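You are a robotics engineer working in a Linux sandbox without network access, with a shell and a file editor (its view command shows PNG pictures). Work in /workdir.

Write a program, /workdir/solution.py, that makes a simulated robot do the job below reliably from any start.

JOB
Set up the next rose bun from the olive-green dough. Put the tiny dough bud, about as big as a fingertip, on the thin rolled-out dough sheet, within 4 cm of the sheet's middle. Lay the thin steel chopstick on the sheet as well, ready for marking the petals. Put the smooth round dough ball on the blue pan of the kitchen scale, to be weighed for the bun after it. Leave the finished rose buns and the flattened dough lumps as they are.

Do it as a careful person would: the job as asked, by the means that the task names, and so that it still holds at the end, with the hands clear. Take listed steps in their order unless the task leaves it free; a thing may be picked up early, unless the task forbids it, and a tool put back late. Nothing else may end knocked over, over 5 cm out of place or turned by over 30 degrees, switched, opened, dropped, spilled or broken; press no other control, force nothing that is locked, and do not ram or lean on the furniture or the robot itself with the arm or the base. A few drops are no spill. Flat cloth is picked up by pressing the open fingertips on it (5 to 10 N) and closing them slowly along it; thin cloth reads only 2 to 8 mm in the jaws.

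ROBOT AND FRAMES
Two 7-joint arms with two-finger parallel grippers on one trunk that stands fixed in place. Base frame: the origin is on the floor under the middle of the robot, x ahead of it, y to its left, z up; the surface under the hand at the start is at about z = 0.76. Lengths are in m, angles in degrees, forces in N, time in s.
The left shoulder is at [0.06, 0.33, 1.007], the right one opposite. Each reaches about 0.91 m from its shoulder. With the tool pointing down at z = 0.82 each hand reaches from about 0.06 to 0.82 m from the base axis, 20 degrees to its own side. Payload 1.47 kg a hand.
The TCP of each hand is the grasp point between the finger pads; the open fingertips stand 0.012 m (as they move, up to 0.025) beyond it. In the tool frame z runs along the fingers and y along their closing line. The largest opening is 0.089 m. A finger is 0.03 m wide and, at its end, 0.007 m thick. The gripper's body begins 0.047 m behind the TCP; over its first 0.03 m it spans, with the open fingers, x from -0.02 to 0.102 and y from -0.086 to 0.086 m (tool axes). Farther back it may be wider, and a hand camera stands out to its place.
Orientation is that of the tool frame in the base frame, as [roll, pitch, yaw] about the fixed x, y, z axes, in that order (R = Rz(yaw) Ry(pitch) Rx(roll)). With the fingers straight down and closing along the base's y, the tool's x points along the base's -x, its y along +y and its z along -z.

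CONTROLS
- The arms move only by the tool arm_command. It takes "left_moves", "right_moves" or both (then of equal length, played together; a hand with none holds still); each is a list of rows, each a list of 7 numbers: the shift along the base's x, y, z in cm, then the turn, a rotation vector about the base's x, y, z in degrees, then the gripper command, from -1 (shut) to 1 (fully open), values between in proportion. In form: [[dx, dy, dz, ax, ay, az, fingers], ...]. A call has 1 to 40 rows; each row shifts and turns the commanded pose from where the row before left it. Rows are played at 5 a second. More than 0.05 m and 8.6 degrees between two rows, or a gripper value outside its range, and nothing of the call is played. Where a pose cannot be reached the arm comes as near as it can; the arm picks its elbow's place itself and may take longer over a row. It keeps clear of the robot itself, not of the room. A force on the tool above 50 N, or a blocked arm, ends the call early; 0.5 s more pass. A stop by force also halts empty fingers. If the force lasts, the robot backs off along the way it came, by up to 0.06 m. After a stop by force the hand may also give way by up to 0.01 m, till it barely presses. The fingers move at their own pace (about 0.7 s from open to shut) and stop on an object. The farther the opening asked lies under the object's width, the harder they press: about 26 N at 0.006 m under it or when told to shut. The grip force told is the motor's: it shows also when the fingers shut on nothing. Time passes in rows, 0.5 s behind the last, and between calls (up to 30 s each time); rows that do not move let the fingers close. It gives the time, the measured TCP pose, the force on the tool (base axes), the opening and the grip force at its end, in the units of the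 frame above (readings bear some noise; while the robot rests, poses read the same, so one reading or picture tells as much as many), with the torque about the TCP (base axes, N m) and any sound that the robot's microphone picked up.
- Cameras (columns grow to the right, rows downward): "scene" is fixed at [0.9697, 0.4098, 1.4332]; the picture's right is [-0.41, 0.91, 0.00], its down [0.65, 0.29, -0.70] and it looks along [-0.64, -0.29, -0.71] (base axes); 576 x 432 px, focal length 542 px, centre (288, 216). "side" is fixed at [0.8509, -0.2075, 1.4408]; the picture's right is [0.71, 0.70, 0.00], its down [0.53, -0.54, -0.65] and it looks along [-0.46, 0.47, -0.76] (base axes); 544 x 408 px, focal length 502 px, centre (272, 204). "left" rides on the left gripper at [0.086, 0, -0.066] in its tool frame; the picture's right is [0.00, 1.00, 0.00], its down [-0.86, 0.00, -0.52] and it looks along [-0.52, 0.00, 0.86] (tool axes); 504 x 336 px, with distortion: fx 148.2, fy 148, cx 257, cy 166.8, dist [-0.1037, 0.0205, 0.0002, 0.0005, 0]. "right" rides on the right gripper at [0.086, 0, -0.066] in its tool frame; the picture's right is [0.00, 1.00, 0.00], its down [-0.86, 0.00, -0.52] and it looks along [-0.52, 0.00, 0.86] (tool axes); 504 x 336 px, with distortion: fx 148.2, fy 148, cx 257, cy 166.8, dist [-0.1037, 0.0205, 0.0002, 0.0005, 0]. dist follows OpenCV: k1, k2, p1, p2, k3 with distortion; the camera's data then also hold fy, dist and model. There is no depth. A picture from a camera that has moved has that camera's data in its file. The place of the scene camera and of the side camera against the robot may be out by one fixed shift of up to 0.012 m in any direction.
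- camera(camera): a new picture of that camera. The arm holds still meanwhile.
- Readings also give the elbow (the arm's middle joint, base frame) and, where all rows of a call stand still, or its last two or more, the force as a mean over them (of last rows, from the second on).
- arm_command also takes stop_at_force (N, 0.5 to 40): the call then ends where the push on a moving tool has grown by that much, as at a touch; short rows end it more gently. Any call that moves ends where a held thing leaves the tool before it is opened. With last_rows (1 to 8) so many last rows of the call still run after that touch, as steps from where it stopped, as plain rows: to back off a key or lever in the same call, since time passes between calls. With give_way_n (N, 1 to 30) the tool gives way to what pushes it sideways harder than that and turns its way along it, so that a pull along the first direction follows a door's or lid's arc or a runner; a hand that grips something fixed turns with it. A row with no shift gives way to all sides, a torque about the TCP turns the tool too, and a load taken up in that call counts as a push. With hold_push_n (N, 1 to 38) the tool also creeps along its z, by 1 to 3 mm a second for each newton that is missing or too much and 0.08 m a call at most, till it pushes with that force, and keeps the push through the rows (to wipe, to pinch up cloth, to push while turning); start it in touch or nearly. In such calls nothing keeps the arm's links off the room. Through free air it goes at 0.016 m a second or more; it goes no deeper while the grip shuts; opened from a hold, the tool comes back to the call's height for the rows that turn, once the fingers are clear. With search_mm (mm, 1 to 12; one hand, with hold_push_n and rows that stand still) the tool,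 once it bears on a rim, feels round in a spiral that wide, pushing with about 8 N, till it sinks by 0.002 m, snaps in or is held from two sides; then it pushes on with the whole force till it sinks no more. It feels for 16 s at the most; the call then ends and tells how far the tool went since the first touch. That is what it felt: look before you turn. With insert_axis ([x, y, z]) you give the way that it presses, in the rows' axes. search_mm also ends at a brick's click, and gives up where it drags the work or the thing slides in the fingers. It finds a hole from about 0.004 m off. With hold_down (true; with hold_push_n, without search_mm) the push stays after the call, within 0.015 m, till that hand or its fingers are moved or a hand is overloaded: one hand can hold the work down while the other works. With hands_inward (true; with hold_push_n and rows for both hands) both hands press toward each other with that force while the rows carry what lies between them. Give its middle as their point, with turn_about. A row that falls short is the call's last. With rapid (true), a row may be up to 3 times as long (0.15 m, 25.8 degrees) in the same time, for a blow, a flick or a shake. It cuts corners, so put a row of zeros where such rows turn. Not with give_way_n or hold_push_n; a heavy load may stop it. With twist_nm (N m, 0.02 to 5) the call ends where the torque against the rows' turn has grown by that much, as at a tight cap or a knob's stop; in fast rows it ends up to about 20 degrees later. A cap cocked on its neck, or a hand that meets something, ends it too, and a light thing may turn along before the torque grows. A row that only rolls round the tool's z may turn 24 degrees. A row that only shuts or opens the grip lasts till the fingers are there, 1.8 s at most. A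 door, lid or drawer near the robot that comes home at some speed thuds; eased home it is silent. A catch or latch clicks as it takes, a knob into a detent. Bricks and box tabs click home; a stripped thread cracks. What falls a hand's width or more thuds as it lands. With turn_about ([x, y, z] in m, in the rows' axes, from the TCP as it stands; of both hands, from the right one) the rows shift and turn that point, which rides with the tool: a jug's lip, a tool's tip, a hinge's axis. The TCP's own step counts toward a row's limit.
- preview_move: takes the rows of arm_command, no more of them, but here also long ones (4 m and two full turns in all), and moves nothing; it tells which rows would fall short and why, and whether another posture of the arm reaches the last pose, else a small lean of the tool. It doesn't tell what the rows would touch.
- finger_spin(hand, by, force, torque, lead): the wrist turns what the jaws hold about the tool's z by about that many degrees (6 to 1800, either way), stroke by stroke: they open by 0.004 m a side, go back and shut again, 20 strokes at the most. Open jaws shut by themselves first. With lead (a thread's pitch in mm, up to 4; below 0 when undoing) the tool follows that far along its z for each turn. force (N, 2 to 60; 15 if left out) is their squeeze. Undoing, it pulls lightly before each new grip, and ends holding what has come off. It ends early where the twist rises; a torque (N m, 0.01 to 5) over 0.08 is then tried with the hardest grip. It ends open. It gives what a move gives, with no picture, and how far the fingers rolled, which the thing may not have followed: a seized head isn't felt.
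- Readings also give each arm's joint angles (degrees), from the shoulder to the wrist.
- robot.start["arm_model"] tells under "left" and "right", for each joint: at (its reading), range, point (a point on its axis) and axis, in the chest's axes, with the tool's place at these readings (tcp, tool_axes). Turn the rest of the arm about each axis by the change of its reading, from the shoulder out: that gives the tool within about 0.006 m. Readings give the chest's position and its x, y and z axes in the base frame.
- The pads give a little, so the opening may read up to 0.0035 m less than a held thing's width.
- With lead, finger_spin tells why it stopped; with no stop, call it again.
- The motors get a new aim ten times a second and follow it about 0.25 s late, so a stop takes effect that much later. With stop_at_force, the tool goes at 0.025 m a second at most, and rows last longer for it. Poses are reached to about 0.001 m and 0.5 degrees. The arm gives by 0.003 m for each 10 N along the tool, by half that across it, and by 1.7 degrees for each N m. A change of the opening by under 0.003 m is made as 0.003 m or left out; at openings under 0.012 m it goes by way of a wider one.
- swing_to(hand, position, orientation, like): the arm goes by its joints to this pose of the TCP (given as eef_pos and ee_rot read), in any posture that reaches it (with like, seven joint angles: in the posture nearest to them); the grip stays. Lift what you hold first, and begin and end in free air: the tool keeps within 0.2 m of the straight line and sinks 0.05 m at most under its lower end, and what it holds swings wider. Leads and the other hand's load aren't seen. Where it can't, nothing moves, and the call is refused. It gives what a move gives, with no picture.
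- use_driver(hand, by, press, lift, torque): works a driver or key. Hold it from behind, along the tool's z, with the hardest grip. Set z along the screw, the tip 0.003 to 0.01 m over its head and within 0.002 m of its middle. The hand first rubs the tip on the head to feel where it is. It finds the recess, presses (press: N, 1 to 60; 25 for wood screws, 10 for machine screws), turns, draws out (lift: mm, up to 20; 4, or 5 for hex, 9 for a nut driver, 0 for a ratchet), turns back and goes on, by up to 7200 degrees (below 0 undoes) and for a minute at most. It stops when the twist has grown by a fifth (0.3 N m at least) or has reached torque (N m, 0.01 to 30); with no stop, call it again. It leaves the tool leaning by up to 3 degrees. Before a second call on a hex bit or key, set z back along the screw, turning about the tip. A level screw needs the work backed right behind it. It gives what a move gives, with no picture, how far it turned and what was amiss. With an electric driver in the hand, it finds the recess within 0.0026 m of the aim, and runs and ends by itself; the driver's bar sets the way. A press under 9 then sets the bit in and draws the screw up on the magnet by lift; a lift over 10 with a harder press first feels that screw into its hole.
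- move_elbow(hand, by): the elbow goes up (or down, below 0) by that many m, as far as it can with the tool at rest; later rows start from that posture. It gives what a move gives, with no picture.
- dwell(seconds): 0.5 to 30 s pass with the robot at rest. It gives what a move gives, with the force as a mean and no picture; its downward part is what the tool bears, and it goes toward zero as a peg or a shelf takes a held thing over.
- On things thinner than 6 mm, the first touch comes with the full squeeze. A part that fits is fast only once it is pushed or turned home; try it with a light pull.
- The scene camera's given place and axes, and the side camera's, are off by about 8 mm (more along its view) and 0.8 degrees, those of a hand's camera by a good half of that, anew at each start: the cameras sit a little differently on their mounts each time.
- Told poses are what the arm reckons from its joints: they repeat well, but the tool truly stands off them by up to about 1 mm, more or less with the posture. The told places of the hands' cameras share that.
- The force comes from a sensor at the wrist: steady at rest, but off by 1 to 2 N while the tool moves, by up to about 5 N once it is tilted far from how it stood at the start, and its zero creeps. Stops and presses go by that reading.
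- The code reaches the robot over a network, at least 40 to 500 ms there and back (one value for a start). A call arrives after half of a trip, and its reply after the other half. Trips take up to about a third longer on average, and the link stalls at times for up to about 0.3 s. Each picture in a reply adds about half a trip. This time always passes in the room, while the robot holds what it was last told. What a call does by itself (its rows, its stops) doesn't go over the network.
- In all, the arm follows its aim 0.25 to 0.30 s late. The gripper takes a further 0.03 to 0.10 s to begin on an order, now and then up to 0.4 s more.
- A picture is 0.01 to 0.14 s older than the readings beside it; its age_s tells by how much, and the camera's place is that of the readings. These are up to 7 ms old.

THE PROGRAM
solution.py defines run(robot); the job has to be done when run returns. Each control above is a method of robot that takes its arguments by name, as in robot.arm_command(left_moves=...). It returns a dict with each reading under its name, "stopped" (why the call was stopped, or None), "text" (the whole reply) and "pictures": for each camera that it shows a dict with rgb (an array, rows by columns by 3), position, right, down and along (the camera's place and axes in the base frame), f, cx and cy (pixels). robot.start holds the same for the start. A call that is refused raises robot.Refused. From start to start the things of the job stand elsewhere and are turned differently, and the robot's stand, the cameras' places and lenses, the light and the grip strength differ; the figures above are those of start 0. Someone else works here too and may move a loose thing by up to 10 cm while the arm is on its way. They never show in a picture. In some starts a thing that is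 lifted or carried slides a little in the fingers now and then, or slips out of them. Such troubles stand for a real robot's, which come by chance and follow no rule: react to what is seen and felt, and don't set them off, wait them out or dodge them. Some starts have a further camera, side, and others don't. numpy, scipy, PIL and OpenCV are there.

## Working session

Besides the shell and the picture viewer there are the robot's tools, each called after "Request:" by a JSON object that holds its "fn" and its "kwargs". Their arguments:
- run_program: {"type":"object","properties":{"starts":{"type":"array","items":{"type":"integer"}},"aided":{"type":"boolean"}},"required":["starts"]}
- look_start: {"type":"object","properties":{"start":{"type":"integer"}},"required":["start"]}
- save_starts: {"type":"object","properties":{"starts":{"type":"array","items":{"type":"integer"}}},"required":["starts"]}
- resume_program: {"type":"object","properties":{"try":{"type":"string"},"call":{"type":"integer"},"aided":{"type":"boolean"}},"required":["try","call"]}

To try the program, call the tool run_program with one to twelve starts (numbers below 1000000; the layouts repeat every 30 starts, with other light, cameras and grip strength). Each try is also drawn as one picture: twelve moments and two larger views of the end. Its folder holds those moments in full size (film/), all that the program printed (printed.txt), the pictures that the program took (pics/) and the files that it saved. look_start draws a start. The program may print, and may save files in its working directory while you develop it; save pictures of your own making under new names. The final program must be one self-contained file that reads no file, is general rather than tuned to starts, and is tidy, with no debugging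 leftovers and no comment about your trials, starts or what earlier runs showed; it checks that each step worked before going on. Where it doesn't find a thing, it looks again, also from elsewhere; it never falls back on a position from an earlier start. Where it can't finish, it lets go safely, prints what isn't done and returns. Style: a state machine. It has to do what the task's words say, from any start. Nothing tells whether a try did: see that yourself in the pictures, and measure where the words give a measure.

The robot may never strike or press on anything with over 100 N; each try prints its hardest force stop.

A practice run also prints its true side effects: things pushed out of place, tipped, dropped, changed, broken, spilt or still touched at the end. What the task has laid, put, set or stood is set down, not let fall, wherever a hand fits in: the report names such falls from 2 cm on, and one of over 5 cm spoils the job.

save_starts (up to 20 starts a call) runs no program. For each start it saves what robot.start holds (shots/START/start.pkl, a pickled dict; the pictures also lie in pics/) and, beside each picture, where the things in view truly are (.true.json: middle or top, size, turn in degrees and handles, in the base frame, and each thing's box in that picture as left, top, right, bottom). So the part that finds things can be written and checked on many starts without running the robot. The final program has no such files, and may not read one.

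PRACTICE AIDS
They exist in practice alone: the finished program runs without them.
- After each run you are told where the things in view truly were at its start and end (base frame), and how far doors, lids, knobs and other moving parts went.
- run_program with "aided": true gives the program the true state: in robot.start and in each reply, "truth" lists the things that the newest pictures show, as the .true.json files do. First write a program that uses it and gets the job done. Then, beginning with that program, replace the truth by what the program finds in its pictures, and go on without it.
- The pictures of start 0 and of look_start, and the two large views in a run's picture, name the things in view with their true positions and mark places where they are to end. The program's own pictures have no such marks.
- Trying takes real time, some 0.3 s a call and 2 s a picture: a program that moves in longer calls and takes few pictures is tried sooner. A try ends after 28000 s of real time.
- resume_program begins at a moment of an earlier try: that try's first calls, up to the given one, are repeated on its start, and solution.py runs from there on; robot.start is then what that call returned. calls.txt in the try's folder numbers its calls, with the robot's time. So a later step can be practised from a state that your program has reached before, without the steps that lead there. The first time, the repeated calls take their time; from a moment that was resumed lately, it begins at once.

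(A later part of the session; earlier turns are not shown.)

Request:
{"fn": "run_program", "kwargs": {"starts": [116,117,118,119,120,121,122,123,124,125,126,127]}}

```text
start 116: the program ran to its end; ended at 161 s after 84 calls; force stops 0; side effects: none; picture: runs/014_start116/film.png
truly, at the start (base frame, m): dough bud middle [0.44, 0.08, 0.765]; dough sheet middle [0.531, 0.178, 0.761], its own corners [[0.482, 0.229, 0.761], [0.494, 0.119, 0.761], [0.599, 0.152, 0.761], [0.567, 0.241, 0.761]], 100% lying open; steel chopstick middle [0.693, 0.048, 0.763], turned -90.0 degrees; dough ball middle [0.64, 0.1, 0.774]; scale's pan top [0.547, -0.033, 0.795], turned -89.0 degrees; fresh rose bun middle [0.515, 0.352, 0.77]; fresh rose bun middle [0.495, 0.424, 0.771]; paper liner middle [0.511, 0.356, 0.76], its own corners [[0.482, 0.385, 0.76], [0.482, 0.327, 0.76], [0.54, 0.328, 0.76], [0.541, 0.386, 0.76]], 100% lying open; paper liner middle [0.498, 0.422, 0.76], its own corners [[0.468, 0.452, 0.76], [0.469, 0.394, 0.76], [0.527, 0.393, 0.76], [0.526, 0.451, 0.76]], 100% lying open; fresh rose bun middle [0.59, 0.348, 0.771]; fresh rose bun middle [0.576, 0.422, 0.771]; paper liner middle [0.593, 0.347, 0.76], its own corners [[0.563, 0.376, 0.76], [0.565, 0.318, 0.76], [0.622, 0.318, 0.761], [0.621, 0.375, 0.76]], 100% lying open; paper liner middle [0.575, 0.418, 0.76], its own corners [[0.547, 0.447, 0.76], [0.545, 0.388, 0.76], [0.604, 0.389, 0.76], [0.604, 0.447, 0.76]], 100% lying open; scale's TARE key middle [0.457, -0.061, 0.781], slid to -0.0 (shut 0.0, open 0.002); scale's ON key middle [0.459, -0.086, 0.781], slid to -0.0 (shut 0.0, open 0.002); fresh rose bun middle [0.651, 0.349, 0.772]
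truly, at the end (base frame, m): dough bud middle [0.522, 0.165, 0.768]; dough sheet middle [0.531, 0.178, 0.761], its own corners [[0.482, 0.229, 0.761], [0.494, 0.119, 0.761], [0.599, 0.152, 0.761], [0.567, 0.241, 0.761]], 100% lying open; steel chopstick middle [0.541, 0.184, 0.765], turned -75.0 degrees; dough ball middle [0.545, -0.033, 0.809]; scale's pan top [0.547, -0.033, 0.795], turned -89.0 degrees; kitchen scale middle [0.52, -0.037, 0.777], turned -90.0 degrees; scale's TARE key middle [0.457, -0.061, 0.781], slid to -0.0 (shut 0.0, open 0.002); scale's ON key middle [0.459, -0.086, 0.781], slid to -0.0 (shut 0.0, open 0.002); fresh rose bun middle [0.673, 0.187, 0.772]; paper liner middle [0.673, 0.19, 0.76], its own corners [[0.643, 0.22, 0.76], [0.644, 0.161, 0.76], [0.702, 0.161, 0.76], [0.702, 0.219, 0.76]], 100% lying open; fresh rose bun middle [0.685, 0.273, 0.773]; paper liner middle [0.681, 0.271, 0.76], its own corners [[0.651, 0.301, 0.76], [0.652, 0.242, 0.76], [0.71, 0.242, 0.76], [0.709, 0.3, 0.76]], 100% lying open; fresh rose bun middle [0.515, 0.352, 0.77]; fresh rose bun middle [0.59, 0.348, 0.771]; paper liner middle [0.511, 0.356, 0.76], its own corners [[0.482, 0.385, 0.76], [0.482, 0.327, 0.76], [0.54, 0.328, 0.76], [0.541, 0.386, 0.76]], 100% lying open; dough piece middle [0.779, 0.117, 0.768]
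truly, parts that move: scale's TARE key slides from 0 (shut) to 2 (open) mm: -0 at the start, -0 to -0 on the way, -0 at the end; scale's ON key slides from 0 (shut) to 2 (open) mm: -0 at the start, -0 to -0 on the way, -0 at the end

start 117: the program ran to its end; ended at 155 s after 80 calls; force stops 0; side effects: none; picture: runs/014_start117/film.png
truly, at the start (base frame, m): dough bud middle [0.39, 0.08, 0.765]; dough sheet middle [0.481, 0.178, 0.761], its own corners [[0.432, 0.229, 0.761], [0.444, 0.119, 0.761], [0.549, 0.152, 0.761], [0.517, 0.241, 0.761]], 100% lying open; steel chopstick middle [0.625, 0.057, 0.763], turned 89.0 degrees; dough ball middle [0.59, 0.1, 0.774]; scale's pan top [0.497, -0.033, 0.795], turned -89.0 degrees; fresh rose bun middle [0.526, 0.422, 0.771]; fresh rose bun middle [0.445, 0.424, 0.771]; paper liner middle [0.525, 0.418, 0.76], its own corners [[0.497, 0.447, 0.76], [0.495, 0.388, 0.76], [0.554, 0.389, 0.76], [0.554, 0.447, 0.76]], 100% lying open; paper liner middle [0.448, 0.422, 0.76], its own corners [[0.418, 0.452, 0.76], [0.419, 0.394, 0.76], [0.477, 0.393, 0.76], [0.476, 0.451, 0.76]], 100% lying open; fresh rose bun middle [0.465, 0.352, 0.77]; fresh rose bun middle [0.54, 0.348, 0.771]; paper liner middle [0.461, 0.356, 0.76], its own corners [[0.432, 0.385, 0.76], [0.432, 0.327, 0.76], [0.49, 0.328, 0.76], [0.491, 0.386, 0.76]], 100% lying open; fresh rose bun middle [0.608, 0.424, 0.771]; paper liner middle [0.543, 0.347, 0.76], its own corners [[0.513, 0.376, 0.76], [0.515, 0.318, 0.76], [0.572, 0.318, 0.761], [0.571, 0.375, 0.76]], 100% lying open; paper liner middle [0.606, 0.416, 0.76], its own corners [[0.577, 0.445, 0.76], [0.577, 0.387, 0.76], [0.635, 0.387, 0.76], [0.635, 0.444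, 0.76]], 100% lying open; fresh rose bun middle [0.601, 0.349, 0.772]
truly, at the end (base frame, m): dough bud middle [0.487, 0.192, 0.769]; dough sheet middle [0.481, 0.178, 0.761], its own corners [[0.432, 0.229, 0.761], [0.444, 0.119, 0.761], [0.549, 0.152, 0.761], [0.517, 0.241, 0.761]], 100% lying open; steel chopstick middle [0.462, 0.171, 0.765], turned 88.0 degrees; dough ball middle [0.495, -0.032, 0.809]; scale's pan top [0.497, -0.033, 0.795], turned -89.0 degrees; kitchen scale middle [0.47, -0.037, 0.777], turned -90.0 degrees; scale's TARE key middle [0.407, -0.061, 0.781], slid to -0.0 (shut 0.0, open 0.002); scale's ON key middle [0.409, -0.086, 0.781], slid to -0.0 (shut 0.0, open 0.002); fresh rose bun middle [0.623, 0.187, 0.772]; paper liner middle [0.623, 0.19, 0.76], its own corners [[0.593, 0.22, 0.76], [0.594, 0.161, 0.76], [0.652, 0.161, 0.76], [0.652, 0.219, 0.76]], 100% lying open; fresh rose bun middle [0.635, 0.273, 0.773]; fresh rose bun middle [0.465, 0.352, 0.77]; paper liner middle [0.631, 0.271, 0.76], its own corners [[0.601, 0.301, 0.76], [0.602, 0.242, 0.76], [0.66, 0.242, 0.76], [0.659, 0.3, 0.76]], 100% lying open; fresh rose bun middle [0.54, 0.348, 0.771]; paper liner middle [0.461, 0.356, 0.76], its own corners [[0.432, 0.385, 0.76], [0.432, 0.327, 0.76], [0.49, 0.328, 0.76], [0.491, 0.386, 0.76]], 100% lying open; dough piece middle [0.729, 0.117, 0.768]
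truly, parts that move: scale's TARE key slides from 0 (shut) to 2 (open) mm: -0 at the start, -0 to -0 on the way, -0 at the end; scale's ON key slides from 0 (shut) to 2 (open) mm: -0 at the start, -0 to -0 on the way, -0 at the end

start 118: the program ran to its end; ended at 158 s after 80 calls; force stops 0; side effects: none; picture: runs/014_start118/film.png
truly, at the start (base frame, m): dough bud middle [0.39, 0.08, 0.765]; dough sheet middle [0.481, 0.178, 0.761], its own corners [[0.432, 0.229, 0.761], [0.444, 0.119, 0.761], [0.549, 0.152, 0.761], [0.517, 0.241, 0.761]], 100% lying open; steel chopstick middle [0.63, 0.064, 0.763], turned 83.0 degrees; dough ball middle [0.59, 0.1, 0.774]; scale's pan top [0.497, -0.033, 0.795], turned -89.0 degrees; scale's ON key middle [0.409, -0.086, 0.781], slid to -0.0 (shut 0.0, open 0.002); scale's TARE key middle [0.407, -0.061, 0.781], slid to -0.0 (shut 0.0, open 0.002); kitchen scale middle [0.47, -0.037, 0.777], turned -90.0 degrees; fresh rose bun middle [0.465, 0.352, 0.77]; paper liner middle [0.461, 0.356, 0.76], its own corners [[0.432, 0.385, 0.76], [0.432, 0.327, 0.76], [0.49, 0.328, 0.76], [0.491, 0.386, 0.76]], 100% lying open; fresh rose bun middle [0.54, 0.348, 0.771]; fresh rose bun middle [0.445, 0.424, 0.771]; paper liner middle [0.543, 0.347, 0.76], its own corners [[0.513, 0.376, 0.76], [0.515, 0.318, 0.76], [0.572, 0.318, 0.761], [0.571, 0.375, 0.76]], 100% lying open; paper liner middle [0.448, 0.422, 0.76], its own corners [[0.418, 0.452, 0.76], [0.419, 0.394, 0.76], [0.477, 0.393, 0.76], [0.476, 0.451, 0.76]], 100% lying open; fresh rose bun middle [0.526, 0.422, 0.771]; fresh rose bun middle [0.601, 0.349, 0.772]
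truly, at the end (base frame, m): dough bud middle [0.47, 0.17, 0.769]; dough sheet middle [0.481, 0.178, 0.761], its own corners [[0.432, 0.229, 0.761], [0.444, 0.119, 0.761], [0.549, 0.152, 0.761], [0.517, 0.241, 0.761]], 100% lying open; steel chopstick middle [0.476, 0.204, 0.765], turned -7.0 degrees; dough ball middle [0.497, -0.035, 0.809]; scale's pan top [0.497, -0.033, 0.795], turned -89.0 degrees; kitchen scale middle [0.47, -0.037, 0.777], turned -90.0 degrees; scale's TARE key middle [0.407, -0.061, 0.781], slid to -0.0 (shut 0.0, open 0.002); scale's ON key middle [0.409, -0.086, 0.781], slid to -0.0 (shut 0.0, open 0.002); fresh rose bun middle [0.623, 0.187, 0.772]; paper liner middle [0.623, 0.19, 0.76], its own corners [[0.593, 0.22, 0.76], [0.594, 0.161, 0.76], [0.652, 0.161, 0.76], [0.652, 0.219, 0.76]], 100% lying open; fresh rose bun middle [0.635, 0.273, 0.773]; fresh rose bun middle [0.465, 0.352, 0.77]; paper liner middle [0.631, 0.271, 0.76], its own corners [[0.601, 0.301, 0.76], [0.602, 0.242, 0.76], [0.66, 0.242, 0.76], [0.659, 0.3, 0.76]], 100% lying open; fresh rose bun middle [0.54, 0.348, 0.771]; paper liner middle [0.461, 0.356, 0.76], its own corners [[0.432, 0.385, 0.76], [0.432, 0.327, 0.76], [0.49, 0.328, 0.76], [0.491, 0.386, 0.76]], 100% lying open; dough piece middle [0.729, 0.117, 0.768]
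truly, parts that move: scale's ON key slides from 0 (shut) to 2 (open) mm: -0 at the start, -0 to -0 on the way, -0 at the end; scale's TARE key slides from 0 (shut) to 2 (open) mm: -0 at the start, -0 to -0 on the way, -0 at the end

start 119: the program ran to its end; ended at 148 s after 84 calls; force stops 0; side effects: none; picture: runs/014_start119/film.png
truly, at the start (base frame, m): dough bud middle [0.34, 0.08, 0.765]; dough sheet middle [0.431, 0.178, 0.761], its own corners [[0.382, 0.229, 0.761], [0.394, 0.119, 0.761], [0.499, 0.152, 0.761], [0.467, 0.241, 0.761]], 100% lying open; steel chopstick middle [0.584, 0.063, 0.763], turned -93.0 degrees; dough ball middle [0.54, 0.1, 0.774]; scale's pan top [0.447, -0.033, 0.795], turned -89.0 degrees; jar lid middle [0.702, -0.1, 0.775], turned -90.0 degrees; paper liner middle [0.697, -0.097, 0.764], its own corners [[0.66, -0.06, 0.764], [0.661, -0.134, 0.764], [0.733, -0.133, 0.764], [0.733, -0.061, 0.764]], 100% lying open; paper liner middle [0.699, -0.1, 0.764], its own corners [[0.66, -0.061, 0.764], [0.659, -0.141, 0.764], [0.738, -0.14, 0.764], [0.738, -0.061, 0.764]], 100% lying open; kitchen scale middle [0.42, -0.037, 0.777], turned -90.0 degrees; paper liner middle [0.705, -0.1, 0.765], its own corners [[0.676, -0.071, 0.765], [0.676, -0.129, 0.765], [0.735, -0.13, 0.765], [0.735, -0.071, 0.765]], 100% lying open; paper liner middle [0.711, -0.102, 0.765], its own corners [[0.682, -0.074, 0.765], [0.682, -0.131, 0.765], [0.74, -0.131, 0.765], [0.741, -0.073, 0.765]], 100% lying open; dough piece middle [0.687, 0.042, 0.769]; scale's ON key middle [0.359, -0.086, 0.781], slid to -0.0 (shut 0.0, open 0.002); scale's TARE key middle [0.357, -0.061, 0.781], slid to -0.0 (shut 0.0, open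 0.002); wide dough scraper middle [0.712, 0.022, 0.761], turned -90.0 degrees; fresh rose bun middle [0.415, 0.352, 0.77]
truly, at the end (base frame, m): dough bud middle [0.423, 0.195, 0.769]; dough sheet middle [0.431, 0.178, 0.761], its own corners [[0.382, 0.229, 0.761], [0.394, 0.119, 0.761], [0.499, 0.152, 0.761], [0.467, 0.241, 0.761]], 100% lying open; steel chopstick middle [0.439, 0.166, 0.765], turned -106.0 degrees; dough ball middle [0.447, -0.033, 0.809]; scale's pan top [0.447, -0.033, 0.795], turned -89.0 degrees; kitchen scale middle [0.42, -0.037, 0.777], turned -90.0 degrees; scale's TARE key middle [0.357, -0.061, 0.781], slid to -0.0 (shut 0.0, open 0.002); scale's ON key middle [0.359, -0.086, 0.781], slid to -0.0 (shut 0.0, open 0.002); fresh rose bun middle [0.573, 0.187, 0.772]; paper liner middle [0.573, 0.19, 0.76], its own corners [[0.543, 0.22, 0.76], [0.544, 0.161, 0.76], [0.602, 0.161, 0.76], [0.602, 0.219, 0.76]], 100% lying open; fresh rose bun middle [0.585, 0.273, 0.773]; fresh rose bun middle [0.415, 0.352, 0.77]; paper liner middle [0.581, 0.271, 0.76], its own corners [[0.551, 0.301, 0.76], [0.552, 0.242, 0.76], [0.61, 0.242, 0.76], [0.609, 0.3, 0.76]], 100% lying open; fresh rose bun middle [0.49, 0.348, 0.771]; paper liner middle [0.411, 0.356, 0.76], its own corners [[0.382, 0.385, 0.76], [0.382, 0.327, 0.76], [0.44, 0.328, 0.76], [0.441, 0.386, 0.76]], 100% lying open; dough piece middle [0.679, 0.117, 0.768]
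truly, parts that move: scale's ON key slides from 0 (shut) to 2 (open) mm: -0 at the start, -0 to -0 on the way, -0 at the end; scale's TARE key slides from 0 (shut) to 2 (open) mm: -0 at the start, -0 to -0 on the way, -0 at the end

start 120: the program ran to its end; ended at 156 s after 80 calls; force stops 0; side effects: none; picture: runs/014_start120/film.png
truly, at the start (base frame, m): dough bud middle [0.39, 0.13, 0.765]; dough sheet middle [0.481, 0.228, 0.761], its own corners [[0.432, 0.279, 0.761], [0.444, 0.169, 0.761], [0.549, 0.202, 0.761], [0.517, 0.291, 0.761]], 100% lying open; steel chopstick middle [0.629, 0.055, 0.763], turned -92.0 degrees; dough ball middle [0.59, 0.15, 0.774]; scale's pan top [0.497, 0.017, 0.795], turned -89.0 degrees; scale's ON key middle [0.409, -0.036, 0.781], slid to -0.0 (shut 0.0, open 0.002); scale's TARE key middle [0.407, -0.011, 0.781], slid to -0.0 (shut 0.0, open 0.002); kitchen scale middle [0.47, 0.013, 0.777], turned -90.0 degrees; fresh rose bun middle [0.465, 0.402, 0.77]; paper liner middle [0.461, 0.406, 0.76], its own corners [[0.432, 0.435, 0.76], [0.432, 0.377, 0.76], [0.49, 0.378, 0.76], [0.491, 0.436, 0.76]], 100% lying open; fresh rose bun middle [0.445, 0.474, 0.771]; fresh rose bun middle [0.54, 0.398, 0.771]; paper liner middle [0.448, 0.472, 0.76], its own corners [[0.418, 0.502, 0.76], [0.419, 0.444, 0.76], [0.477, 0.443, 0.76], [0.476, 0.501, 0.76]], 100% lying open; paper liner middle [0.543, 0.397, 0.76], its own corners [[0.513, 0.426, 0.76], [0.515, 0.368, 0.76], [0.572, 0.368, 0.761], [0.572, 0.425, 0.76]], 100% lying open; fresh rose bun middle [0.526, 0.472, 0.771]; dough crumb middle [0.627, -0.064, 0.762], turned -90.0 degrees
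truly, at the end (base frame, m): dough bud middle [0.474, 0.221, 0.769]; dough sheet middle [0.481, 0.228, 0.761], its own corners [[0.432, 0.279, 0.761], [0.444, 0.169, 0.761], [0.549, 0.202, 0.761], [0.517, 0.291, 0.761]], 100% lying open; steel chopstick middle [0.491, 0.254, 0.765], turned -77.0 degrees; dough ball middle [0.498, 0.019, 0.809]; scale's pan top [0.497, 0.017, 0.795], turned -89.0 degrees; kitchen scale middle [0.47, 0.013, 0.777], turned -90.0 degrees; scale's TARE key middle [0.407, -0.011, 0.781], slid to -0.0 (shut 0.0, open 0.002); scale's ON key middle [0.409, -0.036, 0.781], slid to -0.0 (shut 0.0, open 0.002); fresh rose bun middle [0.623, 0.237, 0.772]; paper liner middle [0.623, 0.24, 0.76], its own corners [[0.593, 0.27, 0.76], [0.594, 0.211, 0.76], [0.652, 0.211, 0.76], [0.652, 0.269, 0.76]], 100% lying open; fresh rose bun middle [0.635, 0.323, 0.773]; fresh rose bun middle [0.465, 0.402, 0.77]; paper liner middle [0.631, 0.321, 0.76], its own corners [[0.601, 0.351, 0.76], [0.602, 0.292, 0.76], [0.66, 0.292, 0.76], [0.659, 0.35, 0.76]], 100% lying open; fresh rose bun middle [0.54, 0.398, 0.771]; paper liner middle [0.461, 0.406, 0.76], its own corners [[0.432, 0.435, 0.76], [0.432, 0.377, 0.76], [0.49, 0.378, 0.76], [0.491, 0.436, 0.76]], 100% lying open; dough piece middle [0.729, 0.167, 0.768]
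truly, parts that move: scale's ON key slides from 0 (shut) to 2 (open) mm: -0 at the start, -0 to -0 on the way, -0 at the end; scale's TARE key slides from 0 (shut) to 2 (open) mm: -0 at the start, -0 to -0 on the way, -0 at the end

start 121: the program ran to its end; ended at 158 s after 84 calls; force stops 0; side effects: none; picture: runs/014_start121/film.png
truly, at the start (base frame, m): dough bud middle [0.34, 0.08, 0.765]; dough sheet middle [0.431, 0.179, 0.761], its own corners [[0.382, 0.229, 0.761], [0.394, 0.119, 0.761], [0.499, 0.152, 0.761], [0.467, 0.241, 0.761]], 100% lying open; steel chopstick middle [0.592, -0.024, 0.763], turned -89.0 degrees; dough ball middle [0.54, 0.1, 0.774]; scale's pan top [0.447, -0.032, 0.795], turned -88.0 degrees; fresh rose bun middle [0.49, 0.348, 0.771]; fresh rose bun middle [0.414, 0.352, 0.77]; scale's TARE key middle [0.357, -0.061, 0.781], slid to -0.0 (shut 0.0, open 0.002); fresh rose bun middle [0.476, 0.422, 0.771]; scale's ON key middle [0.359, -0.086, 0.781], slid to -0.0 (shut 0.0, open 0.002); fresh rose bun middle [0.395, 0.424, 0.771]; kitchen scale middle [0.42, -0.037, 0.777], turned -90.0 degrees; paper liner middle [0.411, 0.356, 0.76], its own corners [[0.382, 0.385, 0.76], [0.381, 0.327, 0.76], [0.44, 0.328, 0.76], [0.44, 0.386, 0.76]], 100% lying open; paper liner middle [0.493, 0.347, 0.76], its own corners [[0.463, 0.376, 0.76], [0.465, 0.318, 0.76], [0.522, 0.318, 0.761], [0.521, 0.375, 0.76]], 100% lying open; fresh rose bun middle [0.551, 0.349, 0.772]; paper liner middle [0.475, 0.418, 0.76], its own corners [[0.447, 0.447, 0.76], [0.445, 0.388, 0.76], [0.504, 0.39, 0.76], [0.504, 0.447, 0.76]], 100% lying open
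truly, at the end (base frame, m): dough bud middle [0.429, 0.166, 0.768]; dough sheet middle [0.431, 0.179, 0.761], its own corners [[0.382, 0.229, 0.761], [0.394, 0.119, 0.761], [0.499, 0.152, 0.761], [0.467, 0.241, 0.761]], 100% lying open; steel chopstick middle [0.431, 0.202, 0.765], turned 1.0 degrees; dough ball middle [0.447, -0.034, 0.809]; scale's pan top [0.447, -0.032, 0.795], turned -88.0 degrees; kitchen scale middle [0.42, -0.037, 0.777], turned -90.0 degrees; scale's TARE key middle [0.357, -0.061, 0.781], slid to -0.0 (shut 0.0, open 0.002); scale's ON key middle [0.359, -0.086, 0.781], slid to -0.0 (shut 0.0, open 0.002); fresh rose bun middle [0.573, 0.187, 0.772]; paper liner middle [0.573, 0.19, 0.76], its own corners [[0.543, 0.22, 0.76], [0.544, 0.161, 0.76], [0.602, 0.161, 0.76], [0.602, 0.219, 0.76]], 100% lying open; fresh rose bun middle [0.585, 0.273, 0.773]; paper liner middle [0.581, 0.272, 0.76], its own corners [[0.551, 0.301, 0.76], [0.552, 0.242, 0.76], [0.61, 0.242, 0.76], [0.609, 0.3, 0.76]], 100% lying open; fresh rose bun middle [0.414, 0.352, 0.77]; fresh rose bun middle [0.49, 0.348, 0.771]; paper liner middle [0.411, 0.356, 0.76], its own corners [[0.382, 0.385, 0.76], [0.381, 0.327, 0.76], [0.44, 0.328, 0.76], [0.44, 0.386, 0.76]], 100% lying open; dough piece middle [0.679, 0.117, 0.768]
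truly, parts that move: scale's TARE key slides from 0 (shut) to 2 (open) mm: -0 at the start, -0 to -0 on the way, -0 at the end; scale's ON key slides from 0 (shut) to 2 (open) mm: -0 at the start, -0 to -0 on the way, -0 at the end

start 122: the program ran to its end; ended at 171 s after 80 calls; force stops 0; side effects: none; picture: runs/014_start122/film.png
truly, at the start (base frame, m): dough bud middle [0.34, 0.08, 0.765]; dough sheet middle [0.431, 0.178, 0.761], its own corners [[0.382, 0.229, 0.761], [0.394, 0.119, 0.761], [0.499, 0.152, 0.761], [0.467, 0.241, 0.761]], 100% lying open; steel chopstick middle [0.575, -0.009, 0.763], turned 73.0 degrees; dough ball middle [0.54, 0.1, 0.774]; scale's pan top [0.447, -0.033, 0.795], turned -89.0 degrees; fresh rose bun middle [0.476, 0.422, 0.771]; paper liner middle [0.475, 0.418, 0.76], its own corners [[0.447, 0.447, 0.76], [0.445, 0.388, 0.76], [0.504, 0.389, 0.76], [0.504, 0.447, 0.76]], 100% lying open; fresh rose bun middle [0.395, 0.424, 0.771]; fresh rose bun middle [0.49, 0.348, 0.771]; fresh rose bun middle [0.558, 0.424, 0.771]; paper liner middle [0.398, 0.422, 0.76], its own corners [[0.368, 0.452, 0.76], [0.369, 0.394, 0.76], [0.427, 0.393, 0.76], [0.426, 0.451, 0.76]], 100% lying open; fresh rose bun middle [0.415, 0.352, 0.77]; paper liner middle [0.556, 0.416, 0.76], its own corners [[0.527, 0.445, 0.76], [0.527, 0.387, 0.76], [0.585, 0.387, 0.76], [0.585, 0.444, 0.76]], 100% lying open; paper liner middle [0.493, 0.347, 0.76], its own corners [[0.463, 0.376, 0.76], [0.465, 0.318, 0.76], [0.522, 0.318, 0.761], [0.521, 0.375, 0.76]], 100% lying open; fresh rose bun middle [0.551, 0.349, 0.772]; paper liner middle [0.411, 0.356, 0.76], its own corners [[0.382, 0.385, 0.76], [0.382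, 0.327, 0.76], [0.44, 0.328, 0.76], [0.441, 0.386, 0.76]], 100% lying open
truly, at the end (base frame, m): dough bud middle [0.422, 0.193, 0.768]; dough sheet middle [0.431, 0.178, 0.761], its own corners [[0.382, 0.229, 0.761], [0.394, 0.119, 0.761], [0.499, 0.152, 0.761], [0.467, 0.241, 0.761]], 100% lying open; steel chopstick middle [0.443, 0.17, 0.765], turned 44.0 degrees; dough ball middle [0.446, -0.033, 0.809]; scale's pan top [0.447, -0.033, 0.795], turned -89.0 degrees; kitchen scale middle [0.42, -0.037, 0.777], turned -90.0 degrees; scale's TARE key middle [0.357, -0.061, 0.781], slid to -0.0 (shut 0.0, open 0.002); scale's ON key middle [0.359, -0.086, 0.781], slid to -0.0 (shut 0.0, open 0.002); fresh rose bun middle [0.573, 0.187, 0.772]; paper liner middle [0.573, 0.19, 0.76], its own corners [[0.543, 0.22, 0.76], [0.544, 0.161, 0.76], [0.602, 0.161, 0.76], [0.602, 0.219, 0.76]], 100% lying open; fresh rose bun middle [0.585, 0.273, 0.773]; fresh rose bun middle [0.415, 0.352, 0.77]; paper liner middle [0.581, 0.271, 0.76], its own corners [[0.551, 0.301, 0.76], [0.552, 0.242, 0.76], [0.61, 0.242, 0.76], [0.609, 0.3, 0.76]], 100% lying open; fresh rose bun middle [0.49, 0.348, 0.771]; paper liner middle [0.411, 0.356, 0.76], its own corners [[0.382, 0.385, 0.76], [0.382, 0.327, 0.76], [0.44, 0.328, 0.76], [0.441, 0.386, 0.76]], 100% lying open; dough piece middle [0.679, 0.117, 0.768]
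truly, parts that move: scale's TARE key slides from 0 (shut) to 2 (open) mm: -0 at the start, -0 to -0 on the way, -0 at the end; scale's ON key slides from 0 (shut) to 2 (open) mm: -0 at the start, -0 to -0 on the way, -0 at the end

start 123: the program ran to its end; ended at 152 s after 84 calls; force stops 0; side effects: none; picture: runs/014_start123/film.png
truly, at the start (base frame, m): dough bud middle [0.34, 0.08, 0.765]; dough sheet middle [0.431, 0.178, 0.761], its own corners [[0.382, 0.229, 0.761], [0.394, 0.119, 0.761], [0.499, 0.152, 0.761], [0.467, 0.241, 0.761]], 100% lying open; steel chopstick middle [0.603, 0.011, 0.763], turned 90.0 degrees; dough ball middle [0.54, 0.1, 0.774]; scale's pan top [0.447, -0.033, 0.795], turned -89.0 degrees; kitchen scale middle [0.42, -0.037, 0.777], turned -90.0 degrees; scale's TARE key middle [0.357, -0.061, 0.781], slid to -0.0 (shut 0.0, open 0.002); scale's ON key middle [0.359, -0.086, 0.781], slid to -0.0 (shut 0.0, open 0.002); dough crumb middle [0.577, -0.114, 0.762], turned -90.0 degrees; fresh rose bun middle [0.415, 0.352, 0.77]; fresh rose bun middle [0.49, 0.348, 0.771]; paper liner middle [0.411, 0.356, 0.76], its own corners [[0.382, 0.385, 0.76], [0.382, 0.327, 0.76], [0.44, 0.328, 0.76], [0.441, 0.386, 0.76]], 100% lying open; paper liner middle [0.493, 0.347, 0.76], its own corners [[0.463, 0.376, 0.76], [0.465, 0.318, 0.76], [0.522, 0.318, 0.761], [0.521, 0.375, 0.76]], 100% lying open; fresh rose bun middle [0.395, 0.424, 0.771]; fresh rose bun middle [0.476, 0.422, 0.771]; fresh rose bun middle [0.551, 0.349, 0.772]
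truly, at the end (base frame, m): dough bud middle [0.418, 0.193, 0.769]; dough sheet middle [0.431, 0.178, 0.761], its own corners [[0.382, 0.229, 0.761], [0.394, 0.119, 0.761], [0.499, 0.152, 0.761], [0.467, 0.241, 0.761]], 100% lying open; steel chopstick middle [0.433, 0.151, 0.765], turned 76.0 degrees; dough ball middle [0.447, -0.032, 0.809]; scale's pan top [0.447, -0.033, 0.795], turned -89.0 degrees; kitchen scale middle [0.42, -0.037, 0.777], turned -90.0 degrees; scale's TARE key middle [0.357, -0.061, 0.781], slid to -0.0 (shut 0.0, open 0.002); scale's ON key middle [0.359, -0.086, 0.781], slid to -0.0 (shut 0.0, open 0.002); fresh rose bun middle [0.573, 0.187, 0.772]; paper liner middle [0.573, 0.19, 0.76], its own corners [[0.543, 0.22, 0.76], [0.544, 0.161, 0.76], [0.602, 0.161, 0.76], [0.602, 0.219, 0.76]], 100% lying open; fresh rose bun middle [0.585, 0.273, 0.773]; fresh rose bun middle [0.415, 0.352, 0.77]; paper liner middle [0.581, 0.271, 0.76], its own corners [[0.551, 0.301, 0.76], [0.552, 0.242, 0.76], [0.61, 0.242, 0.76], [0.609, 0.3, 0.76]], 100% lying open; fresh rose bun middle [0.49, 0.348, 0.771]; paper liner middle [0.411, 0.356, 0.76], its own corners [[0.382, 0.385, 0.76], [0.382, 0.327, 0.76], [0.44, 0.328, 0.76], [0.441, 0.386, 0.76]], 100% lying open; dough piece middle [0.679, 0.117, 0.768]
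truly, parts that move: scale's TARE key slides from 0 (shut) to 2 (open) mm: -0 at the start, -0 to -0 on the way, -0 at the end; scale's ON key slides from 0 (shut) to 2 (open) mm: -0 at the start, -0 to -0 on the way, -0 at the end

start 124: the program ran to its end; ended at 172 s after 80 calls; force stops 0; side effects: none; picture: runs/014_start124/film.png
truly, at the start (base frame, m): dough bud middle [0.39, 0.08, 0.765]; dough sheet middle [0.481, 0.178, 0.761], its own corners [[0.432, 0.229, 0.761], [0.444, 0.119, 0.761], [0.549, 0.152, 0.761], [0.517, 0.241, 0.761]], 100% lying open; steel chopstick middle [0.618, -0.012, 0.763], turned 103.0 degrees; dough ball middle [0.59, 0.1, 0.774]; scale's pan top [0.497, -0.033, 0.795], turned -89.0 degrees; fresh rose bun middle [0.465, 0.352, 0.77]; fresh rose bun middle [0.445, 0.424, 0.771]; paper liner middle [0.461, 0.356, 0.76], its own corners [[0.432, 0.385, 0.76], [0.432, 0.327, 0.76], [0.49, 0.328, 0.76], [0.491, 0.386, 0.76]], 100% lying open; fresh rose bun middle [0.54, 0.348, 0.771]; fresh rose bun middle [0.526, 0.422, 0.771]; paper liner middle [0.448, 0.422, 0.76], its own corners [[0.418, 0.452, 0.76], [0.419, 0.394, 0.76], [0.477, 0.393, 0.76], [0.476, 0.451, 0.76]], 100% lying open; paper liner middle [0.525, 0.418, 0.76], its own corners [[0.497, 0.447, 0.76], [0.495, 0.388, 0.76], [0.554, 0.389, 0.76], [0.554, 0.447, 0.76]], 100% lying open; paper liner middle [0.543, 0.347, 0.76], its own corners [[0.513, 0.376, 0.76], [0.515, 0.318, 0.76], [0.572, 0.318, 0.761], [0.571, 0.375, 0.76]], 100% lying open; fresh rose bun middle [0.601, 0.349, 0.772]; fresh rose bun middle [0.608, 0.424, 0.771]; paper liner middle [0.601, 0.346, 0.76], its own corners [[0.572, 0.375, 0.76], [0.572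, 0.317, 0.76], [0.63, 0.317, 0.76], [0.63, 0.375, 0.76]], 100% lying open
truly, at the end (base frame, m): dough bud middle [0.472, 0.169, 0.769]; dough sheet middle [0.481, 0.178, 0.761], its own corners [[0.432, 0.229, 0.761], [0.444, 0.119, 0.761], [0.549, 0.152, 0.761], [0.517, 0.241, 0.761]], 100% lying open; steel chopstick middle [0.493, 0.198, 0.765], turned 133.0 degrees; dough ball middle [0.498, -0.033, 0.809]; scale's pan top [0.497, -0.033, 0.795], turned -89.0 degrees; kitchen scale middle [0.47, -0.037, 0.777], turned -90.0 degrees; scale's TARE key middle [0.407, -0.061, 0.781], slid to -0.0 (shut 0.0, open 0.002); scale's ON key middle [0.409, -0.086, 0.781], slid to -0.0 (shut 0.0, open 0.002); fresh rose bun middle [0.623, 0.187, 0.772]; paper liner middle [0.623, 0.19, 0.76], its own corners [[0.593, 0.22, 0.76], [0.594, 0.161, 0.76], [0.652, 0.161, 0.76], [0.652, 0.219, 0.76]], 100% lying open; fresh rose bun middle [0.635, 0.273, 0.773]; fresh rose bun middle [0.465, 0.352, 0.77]; paper liner middle [0.631, 0.271, 0.76], its own corners [[0.601, 0.301, 0.76], [0.602, 0.242, 0.76], [0.66, 0.242, 0.76], [0.659, 0.3, 0.76]], 100% lying open; fresh rose bun middle [0.54, 0.348, 0.771]; paper liner middle [0.461, 0.356, 0.76], its own corners [[0.432, 0.385, 0.76], [0.432, 0.327, 0.76], [0.49, 0.328, 0.76], [0.491, 0.386, 0.76]], 100% lying open; dough piece middle [0.729, 0.117, 0.768]
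truly, parts that move: scale's TARE key slides from 0 (shut) to 2 (open) mm: -0 at the start, -0 to -0 on the way, -0 at the end; scale's ON key slides from 0 (shut) to 2 (open) mm: -0 at the start, -0 to -0 on the way, -0 at the end

start 125: the program ran to its end; ended at 254 s after 137 calls; force stops 0; side effects: none; picture: runs/014_start125/film.png
truly, at the start (base frame, m): dough bud middle [0.39, 0.13, 0.765]; dough sheet middle [0.481, 0.228, 0.761], its own corners [[0.432, 0.279, 0.761], [0.444, 0.169, 0.761], [0.549, 0.202, 0.761], [0.517, 0.291, 0.761]], 100% lying open; steel chopstick middle [0.608, 0.014, 0.763], turned 83.0 degrees; dough ball middle [0.59, 0.15, 0.774]; scale's pan top [0.497, 0.017, 0.795], turned -89.0 degrees; scale's TARE key middle [0.407, -0.011, 0.781], slid to -0.0 (shut 0.0, open 0.002); kitchen scale middle [0.47, 0.013, 0.777], turned -90.0 degrees; scale's ON key middle [0.409, -0.036, 0.781], slid to -0.0 (shut 0.0, open 0.002); fresh rose bun middle [0.465, 0.402, 0.77]; fresh rose bun middle [0.54, 0.398, 0.771]; paper liner middle [0.461, 0.406, 0.76], its own corners [[0.432, 0.435, 0.76], [0.432, 0.377, 0.76], [0.49, 0.378, 0.76], [0.491, 0.436, 0.76]], 100% lying open; fresh rose bun middle [0.445, 0.474, 0.771]; fresh rose bun middle [0.526, 0.472, 0.771]; paper liner middle [0.543, 0.397, 0.76], its own corners [[0.513, 0.426, 0.76], [0.515, 0.368, 0.76], [0.572, 0.368, 0.761], [0.572, 0.425, 0.76]], 100% lying open; fresh rose bun middle [0.601, 0.399, 0.772]; paper liner middle [0.525, 0.468, 0.76], its own corners [[0.497, 0.497, 0.76], [0.495, 0.438, 0.76], [0.554, 0.439, 0.76], [0.554, 0.497, 0.76]], 100% lying open
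truly, at the end (base frame, m): dough bud middle [0.466, 0.218, 0.768]; dough sheet middle [0.481, 0.228, 0.761], its own corners [[0.432, 0.279, 0.761], [0.444, 0.169, 0.761], [0.549, 0.202, 0.761], [0.517, 0.291, 0.761]], 100% lying open; steel chopstick middle [0.49, 0.242, 0.765], turned 97.0 degrees; dough ball middle [0.495, 0.015, 0.809]; scale's pan top [0.497, 0.017, 0.795], turned -89.0 degrees; dough piece middle [0.729, 0.167, 0.768]; fresh rose bun middle [0.623, 0.237, 0.772]; dough piece middle [0.737, 0.092, 0.769]; dough piece middle [0.721, 0.23, 0.766]; paper liner middle [0.623, 0.24, 0.76], its own corners [[0.593, 0.27, 0.76], [0.594, 0.211, 0.76], [0.652, 0.211, 0.76], [0.652, 0.269, 0.76]], 100% lying open; dough piece middle [0.701, 0.286, 0.766]; wide dough scraper middle [0.762, 0.072, 0.761], turned -90.0 degrees; dough piece middle [0.805, 0.157, 0.771]; dough piece middle [0.798, 0.086, 0.77]; fresh rose bun middle [0.635, 0.323, 0.773]; dough piece middle [0.8, 0.238, 0.768]
truly, parts that move: scale's TARE key slides from 0 (shut) to 2 (open) mm: -0 at the start, -0 to -0 on the way, -0 at the end; scale's ON key slides from 0 (shut) to 2 (open) mm: -0 at the start, -0 to -0 on the way, -0 at the end

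start 126: the program ran to its end; ended at 177 s after 80 calls; force stops 0; side effects: none; picture: runs/014_start126/film.png
truly, at the start (base frame, m): dough bud middle [0.34, 0.08, 0.765]; dough sheet middle [0.431, 0.179, 0.761], its own corners [[0.382, 0.229, 0.761], [0.394, 0.119, 0.761], [0.499, 0.152, 0.761], [0.467, 0.241, 0.761]], 100% lying open; steel chopstick middle [0.55, -0.029, 0.763], turned -93.0 degrees; dough ball middle [0.54, 0.1, 0.774]; scale's pan top [0.447, -0.032, 0.795], turned -88.0 degrees; fresh rose bun middle [0.49, 0.348, 0.771]; fresh rose bun middle [0.551, 0.349, 0.772]; paper liner middle [0.493, 0.347, 0.76], its own corners [[0.463, 0.376, 0.76], [0.465, 0.318, 0.76], [0.522, 0.318, 0.761], [0.521, 0.375, 0.76]], 100% lying open; fresh rose bun middle [0.476, 0.422, 0.771]; paper liner middle [0.551, 0.346, 0.76], its own corners [[0.522, 0.375, 0.76], [0.522, 0.317, 0.76], [0.58, 0.317, 0.76], [0.58, 0.375, 0.76]], 100% lying open; fresh rose bun middle [0.414, 0.352, 0.77]; fresh rose bun middle [0.558, 0.424, 0.771]; paper liner middle [0.475, 0.418, 0.76], its own corners [[0.447, 0.447, 0.76], [0.445, 0.388, 0.76], [0.504, 0.39, 0.76], [0.504, 0.447, 0.76]], 100% lying open; paper liner middle [0.556, 0.416, 0.76], its own corners [[0.527, 0.445, 0.76], [0.527, 0.387, 0.76], [0.585, 0.387, 0.76], [0.585, 0.445, 0.76]], 100% lying open; fresh rose bun middle [0.585, 0.273, 0.773]; paper liner middle [0.411, 0.356, 0.76], its own corners [[0.382, 0.385, 0.76], [0.381, 0.327, 0.76], [0.44, 0.328, 0.76], [0.44, 0.386, 0.76]], 100% lying open
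truly, at the end (base frame, m): dough bud middle [0.422, 0.193, 0.769]; dough sheet middle [0.431, 0.179, 0.761], its own corners [[0.382, 0.229, 0.761], [0.394, 0.119, 0.761], [0.499, 0.152, 0.761], [0.467, 0.241, 0.761]], 100% lying open; steel chopstick middle [0.431, 0.173, 0.765], turned -138.0 degrees; dough ball middle [0.447, -0.034, 0.809]; scale's pan top [0.447, -0.032, 0.795], turned -88.0 degrees; kitchen scale middle [0.42, -0.037, 0.777], turned -90.0 degrees; scale's TARE key middle [0.357, -0.061, 0.781], slid to -0.0 (shut 0.0, open 0.002); scale's ON key middle [0.359, -0.086, 0.781], slid to -0.0 (shut 0.0, open 0.002); fresh rose bun middle [0.573, 0.187, 0.772]; paper liner middle [0.573, 0.19, 0.76], its own corners [[0.543, 0.22, 0.76], [0.544, 0.161, 0.76], [0.602, 0.161, 0.76], [0.602, 0.219, 0.76]], 100% lying open; fresh rose bun middle [0.585, 0.273, 0.773]; fresh rose bun middle [0.414, 0.352, 0.77]; paper liner middle [0.581, 0.272, 0.76], its own corners [[0.551, 0.301, 0.76], [0.552, 0.242, 0.76], [0.61, 0.242, 0.76], [0.609, 0.3, 0.76]], 100% lying open; fresh rose bun middle [0.49, 0.348, 0.771]; paper liner middle [0.411, 0.356, 0.76], its own corners [[0.382, 0.385, 0.76], [0.381, 0.327, 0.76], [0.44, 0.328, 0.76], [0.44, 0.386, 0.76]], 100% lying open; dough piece middle [0.679, 0.117, 0.768]
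truly, parts that move: scale's TARE key slides from 0 (shut) to 2 (open) mm: -0 at the start, -0 to -0 on the way, -0 at the end; scale's ON key slides from 0 (shut) to 2 (open) mm: -0 at the start, -0 to -0 on the way, -0 at the end

start 127: the program ran to its end; ended at 147 s after 79 calls; force stops 0; side effects: none; picture: runs/014_start127/film.png
truly, at the start (base frame, m): dough bud middle [0.39, 0.08, 0.765]; dough sheet middle [0.481, 0.179, 0.761], its own corners [[0.432, 0.229, 0.761], [0.444, 0.119, 0.761], [0.549, 0.152, 0.761], [0.517, 0.241, 0.761]], 100% lying open; steel chopstick middle [0.571, 0.211, 0.763], turned -88.0 degrees; dough ball middle [0.59, 0.1, 0.774]; scale's pan top [0.497, -0.032, 0.795], turned -88.0 degrees; fresh rose bun middle [0.54, 0.348, 0.771]; fresh rose bun middle [0.464, 0.352, 0.77]; fresh rose bun middle [0.526, 0.422, 0.771]; fresh rose bun middle [0.445, 0.424, 0.771]; kitchen scale middle [0.47, -0.037, 0.777], turned -90.0 degrees; scale's TARE key middle [0.407, -0.061, 0.781], slid to -0.0 (shut 0.0, open 0.002); paper liner middle [0.525, 0.418, 0.76], its own corners [[0.497, 0.447, 0.76], [0.495, 0.388, 0.76], [0.554, 0.39, 0.76], [0.554, 0.447, 0.76]], 100% lying open; paper liner middle [0.461, 0.356, 0.76], its own corners [[0.432, 0.385, 0.76], [0.431, 0.327, 0.76], [0.49, 0.328, 0.76], [0.49, 0.386, 0.76]], 100% lying open; paper liner middle [0.543, 0.347, 0.76], its own corners [[0.513, 0.376, 0.76], [0.515, 0.318, 0.76], [0.572, 0.318, 0.761], [0.571, 0.375, 0.76]], 100% lying open; paper liner middle [0.448, 0.423, 0.76], its own corners [[0.418, 0.452, 0.76], [0.419, 0.394, 0.76], [0.477, 0.393, 0.76], [0.476, 0.451, 0.76]], 100% lying open; fresh rose bun middle [0.601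, 0.349, 0.772]
truly, at the end (base frame, m): dough bud middle [0.473, 0.164, 0.769]; dough sheet middle [0.481, 0.179, 0.761], its own corners [[0.432, 0.229, 0.761], [0.444, 0.119, 0.761], [0.549, 0.152, 0.761], [0.517, 0.241, 0.761]], 100% lying open; steel chopstick middle [0.494, 0.19, 0.765], turned -87.0 degrees; dough ball middle [0.495, -0.034, 0.809]; scale's pan top [0.497, -0.032, 0.795], turned -88.0 degrees; kitchen scale middle [0.47, -0.037, 0.777], turned -90.0 degrees; scale's TARE key middle [0.407, -0.061, 0.781], slid to -0.0 (shut 0.0, open 0.002); scale's ON key middle [0.409, -0.086, 0.781], slid to -0.0 (shut 0.0, open 0.002); fresh rose bun middle [0.618, 0.188, 0.772]; paper liner middle [0.618, 0.192, 0.76], its own corners [[0.587, 0.22, 0.76], [0.589, 0.161, 0.76], [0.647, 0.164, 0.76], [0.645, 0.221, 0.76]], 100% lying open; fresh rose bun middle [0.635, 0.273, 0.773]; fresh rose bun middle [0.464, 0.352, 0.77]; paper liner middle [0.631, 0.272, 0.76], its own corners [[0.601, 0.301, 0.76], [0.602, 0.242, 0.76], [0.66, 0.242, 0.76], [0.659, 0.3, 0.76]], 100% lying open; fresh rose bun middle [0.54, 0.348, 0.771]; paper liner middle [0.461, 0.356, 0.76], its own corners [[0.432, 0.385, 0.76], [0.431, 0.327, 0.76], [0.49, 0.328, 0.76], [0.49, 0.386, 0.76]], 100% lying open; dough piece middle [0.729, 0.117, 0.768]
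truly, parts that move: scale's TARE key slides from 0 (shut) to 2 (open) mm: -0 at the start, -0 to -0 on the way, -0 at the end; scale's ON key slides from 0 (shut) to 2 (open) mm: -0 at the start, -0 to -0 on the way, -0 at the end
```

View /workdir/runs/014_start125/film.png

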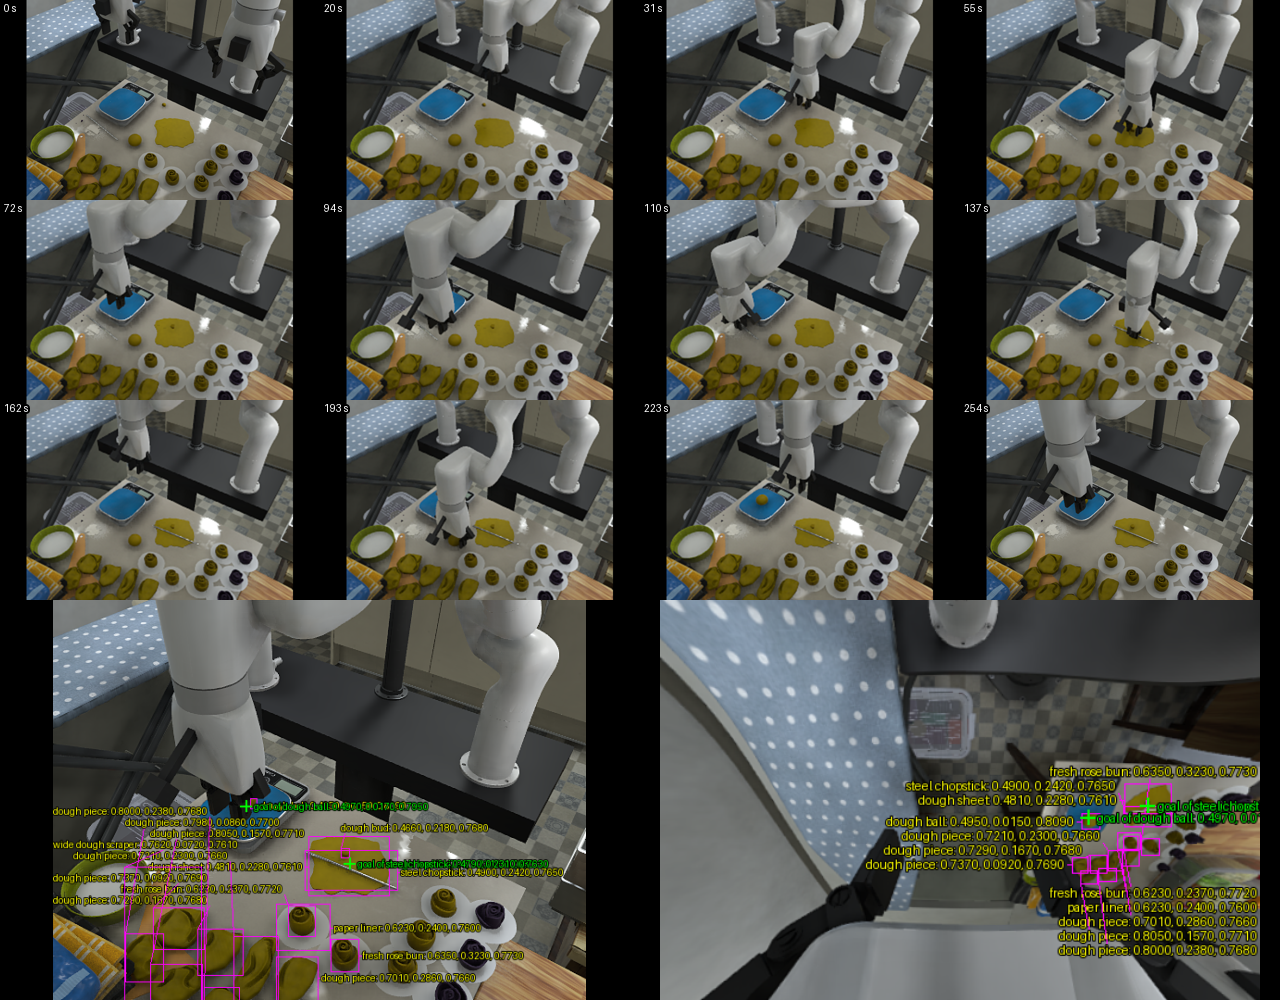

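```bash
cd /workdir && ls runs/014_start125 runs/014_start125/pics | head -80; cat runs/014_start125/printed.txt; cut -c1-170 runs/014_start125/calls.txt
```

```text
runs/014_start125:
calls.txt
film
film.png
pics
printed.txt
solution.py

runs/014_start125/pics:
000_left.json
000_left.png
000_right.json
000_right.png
000_scene.json
000_scene.png
000_side.json
000_side.png
005_left.json
005_left.png
007_left.json
007_left.png
010_left.json
010_left.png
014_left.json
014_left.png
017_left.json
017_left.png
029_left.json
029_left.png
032_left.json
032_left.png
041_left.json
041_left.png
045_left.json
045_left.png
047_left.json
047_left.png
050_left.json
050_left.png
052_left.json
052_left.png
055_left.json
055_left.png
057_left.json
057_left.png
060_left.json
060_left.png
062_left.json
062_left.png
065_left.json
065_left.png
068_left.json
068_left.png
072_left.json
072_left.png
081_left.json
081_left.png
085_left.json
085_left.png
094_left.json
094_left.png
097_left.json
097_left.png
100_left.json
100_left.png
102_left.json
102_left.png
104_left.json
104_left.png
107_left.json
107_left.png
109_left.json
109_left.png
111_left.json
111_left.png
114_left.json
114_left.png
116_left.json
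116_left.png
119_left.json
1 3.5 s arm_command
2 7.2 s swing_to
3 8.6 s arm_command
4 8.8 s camera
5 11.4 s arm_command
6 11.6 s camera
7 14.1 s arm_command
8 14.3 s camera
9 18.3 s arm_command
10 20.4 s arm_command
11 20.6 s camera
12 22.4 s arm_command
13 24.0 s arm_command
14 24.1 s camera
15 25.6 s arm_command
16 28.7 s arm_command
17 30.7 s arm_command
18 32.0 s arm_command
19 33.8 s arm_command
20 34.9 s arm_command
21 40.9 s arm_command
22 42.4 s arm_command
23 42.6 s camera
24 49.4 s arm_command
25 49.6 s camera
26 51.8 s arm_command
27 53.6 s arm_command
28 55.3 s arm_command
29 57.6 s arm_command
30 59.2 s arm_command
31 61.1 s arm_command
32 61.3 s camera
33 64.8 s arm_command
34 66.8 s arm_command
35 67.0 s camera
36 69.2 s arm_command
37 69.4 s camera
38 72.0 s arm_command
39 72.2 s camera
40 74.7 s arm_command
41 74.9 s camera
42 78.3 s arm_command
43 78.5 s camera
44 81.7 s arm_command
45 81.8 s camera
46 85.8 s arm_command
47 86.0 s camera
48 90.3 s arm_command
49 90.5 s camera
50 93.8 s arm_command
51 94.0 s camera
52 95.8 s arm_command
53 98.2 s arm_command
54 98.3 s camera
55 103.2 s arm_command
56 104.7 s arm_command
57 104.9 s camera
58 106.4 s arm_command
59 109.6 s arm_command
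60 111.4 s arm_command
61 112.8 s arm_command
62 114.3 s arm_command
63 115.9 s arm_command
64 116.1 s camera
65 118.1 s arm_command
66 129.5 s arm_command
67 129.7 s camera
68 133.6 s arm_command
69 135.3 s arm_command
70 137.1 s arm_command
71 139.4 s arm_command
72 141.0 s arm_command
73 144.8 s arm_command
74 145.0 s camera
75 148.7 s arm_command
76 150.7 s arm_command
77 150.8 s camera
78 153.1 s arm_command
79 153.3 s camera
80 155.8 s arm_command
81 155.9 s camera
82 158.4 s arm_command
83 158.6 s camera
84 161.9 s arm_command
85 162.2 s camera
86 165.2 s arm_command
87 165.3 s camera
88 169.2 s arm_command
89 169.4 s camera
90 173.6 s arm_command
91 173.9 s camera
92 177.2 s arm_command
93 177.4 s camera
94 179.2 s arm_command
95 181.4 s arm_command
96 181.6 s camera
97 183.4 s arm_command
98 184.9 s arm_command
99 185.1 s camera
100 186.6 s arm_command
101 189.8 s arm_command
102 192.0 s arm_command
103 193.4 s arm_command
104 194.9 s arm_command
105 196.0 s arm_command
106 197.4 s arm_command
107 198.9 s arm_command
108 199.1 s camera
109 201.0 s arm_command
110 208.7 s arm_command
111 208.9 s camera
112 210.8 s arm_command
113 212.5 s arm_command
114 214.4 s arm_command
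115 216.7 s arm_command
116 218.9 s arm_command
117 219.1 s camera
118 222.7 s arm_command
119 224.7 s arm_command
120 224.8 s camera
121 227.1 s arm_command
122 227.3 s camera
123 229.8 s arm_command
124 230.0 s camera
125 232.5 s arm_command
126 232.9 s camera
127 236.3 s arm_command
128 236.6 s camera
129 239.8 s arm_command
130 240.0 s camera
131 243.9 s arm_command
132 244.0 s camera
133 248.4 s arm_command
134 248.6 s camera
135 251.9 s arm_command
136 252.1 s camera
137 254.3 s arm_command
```

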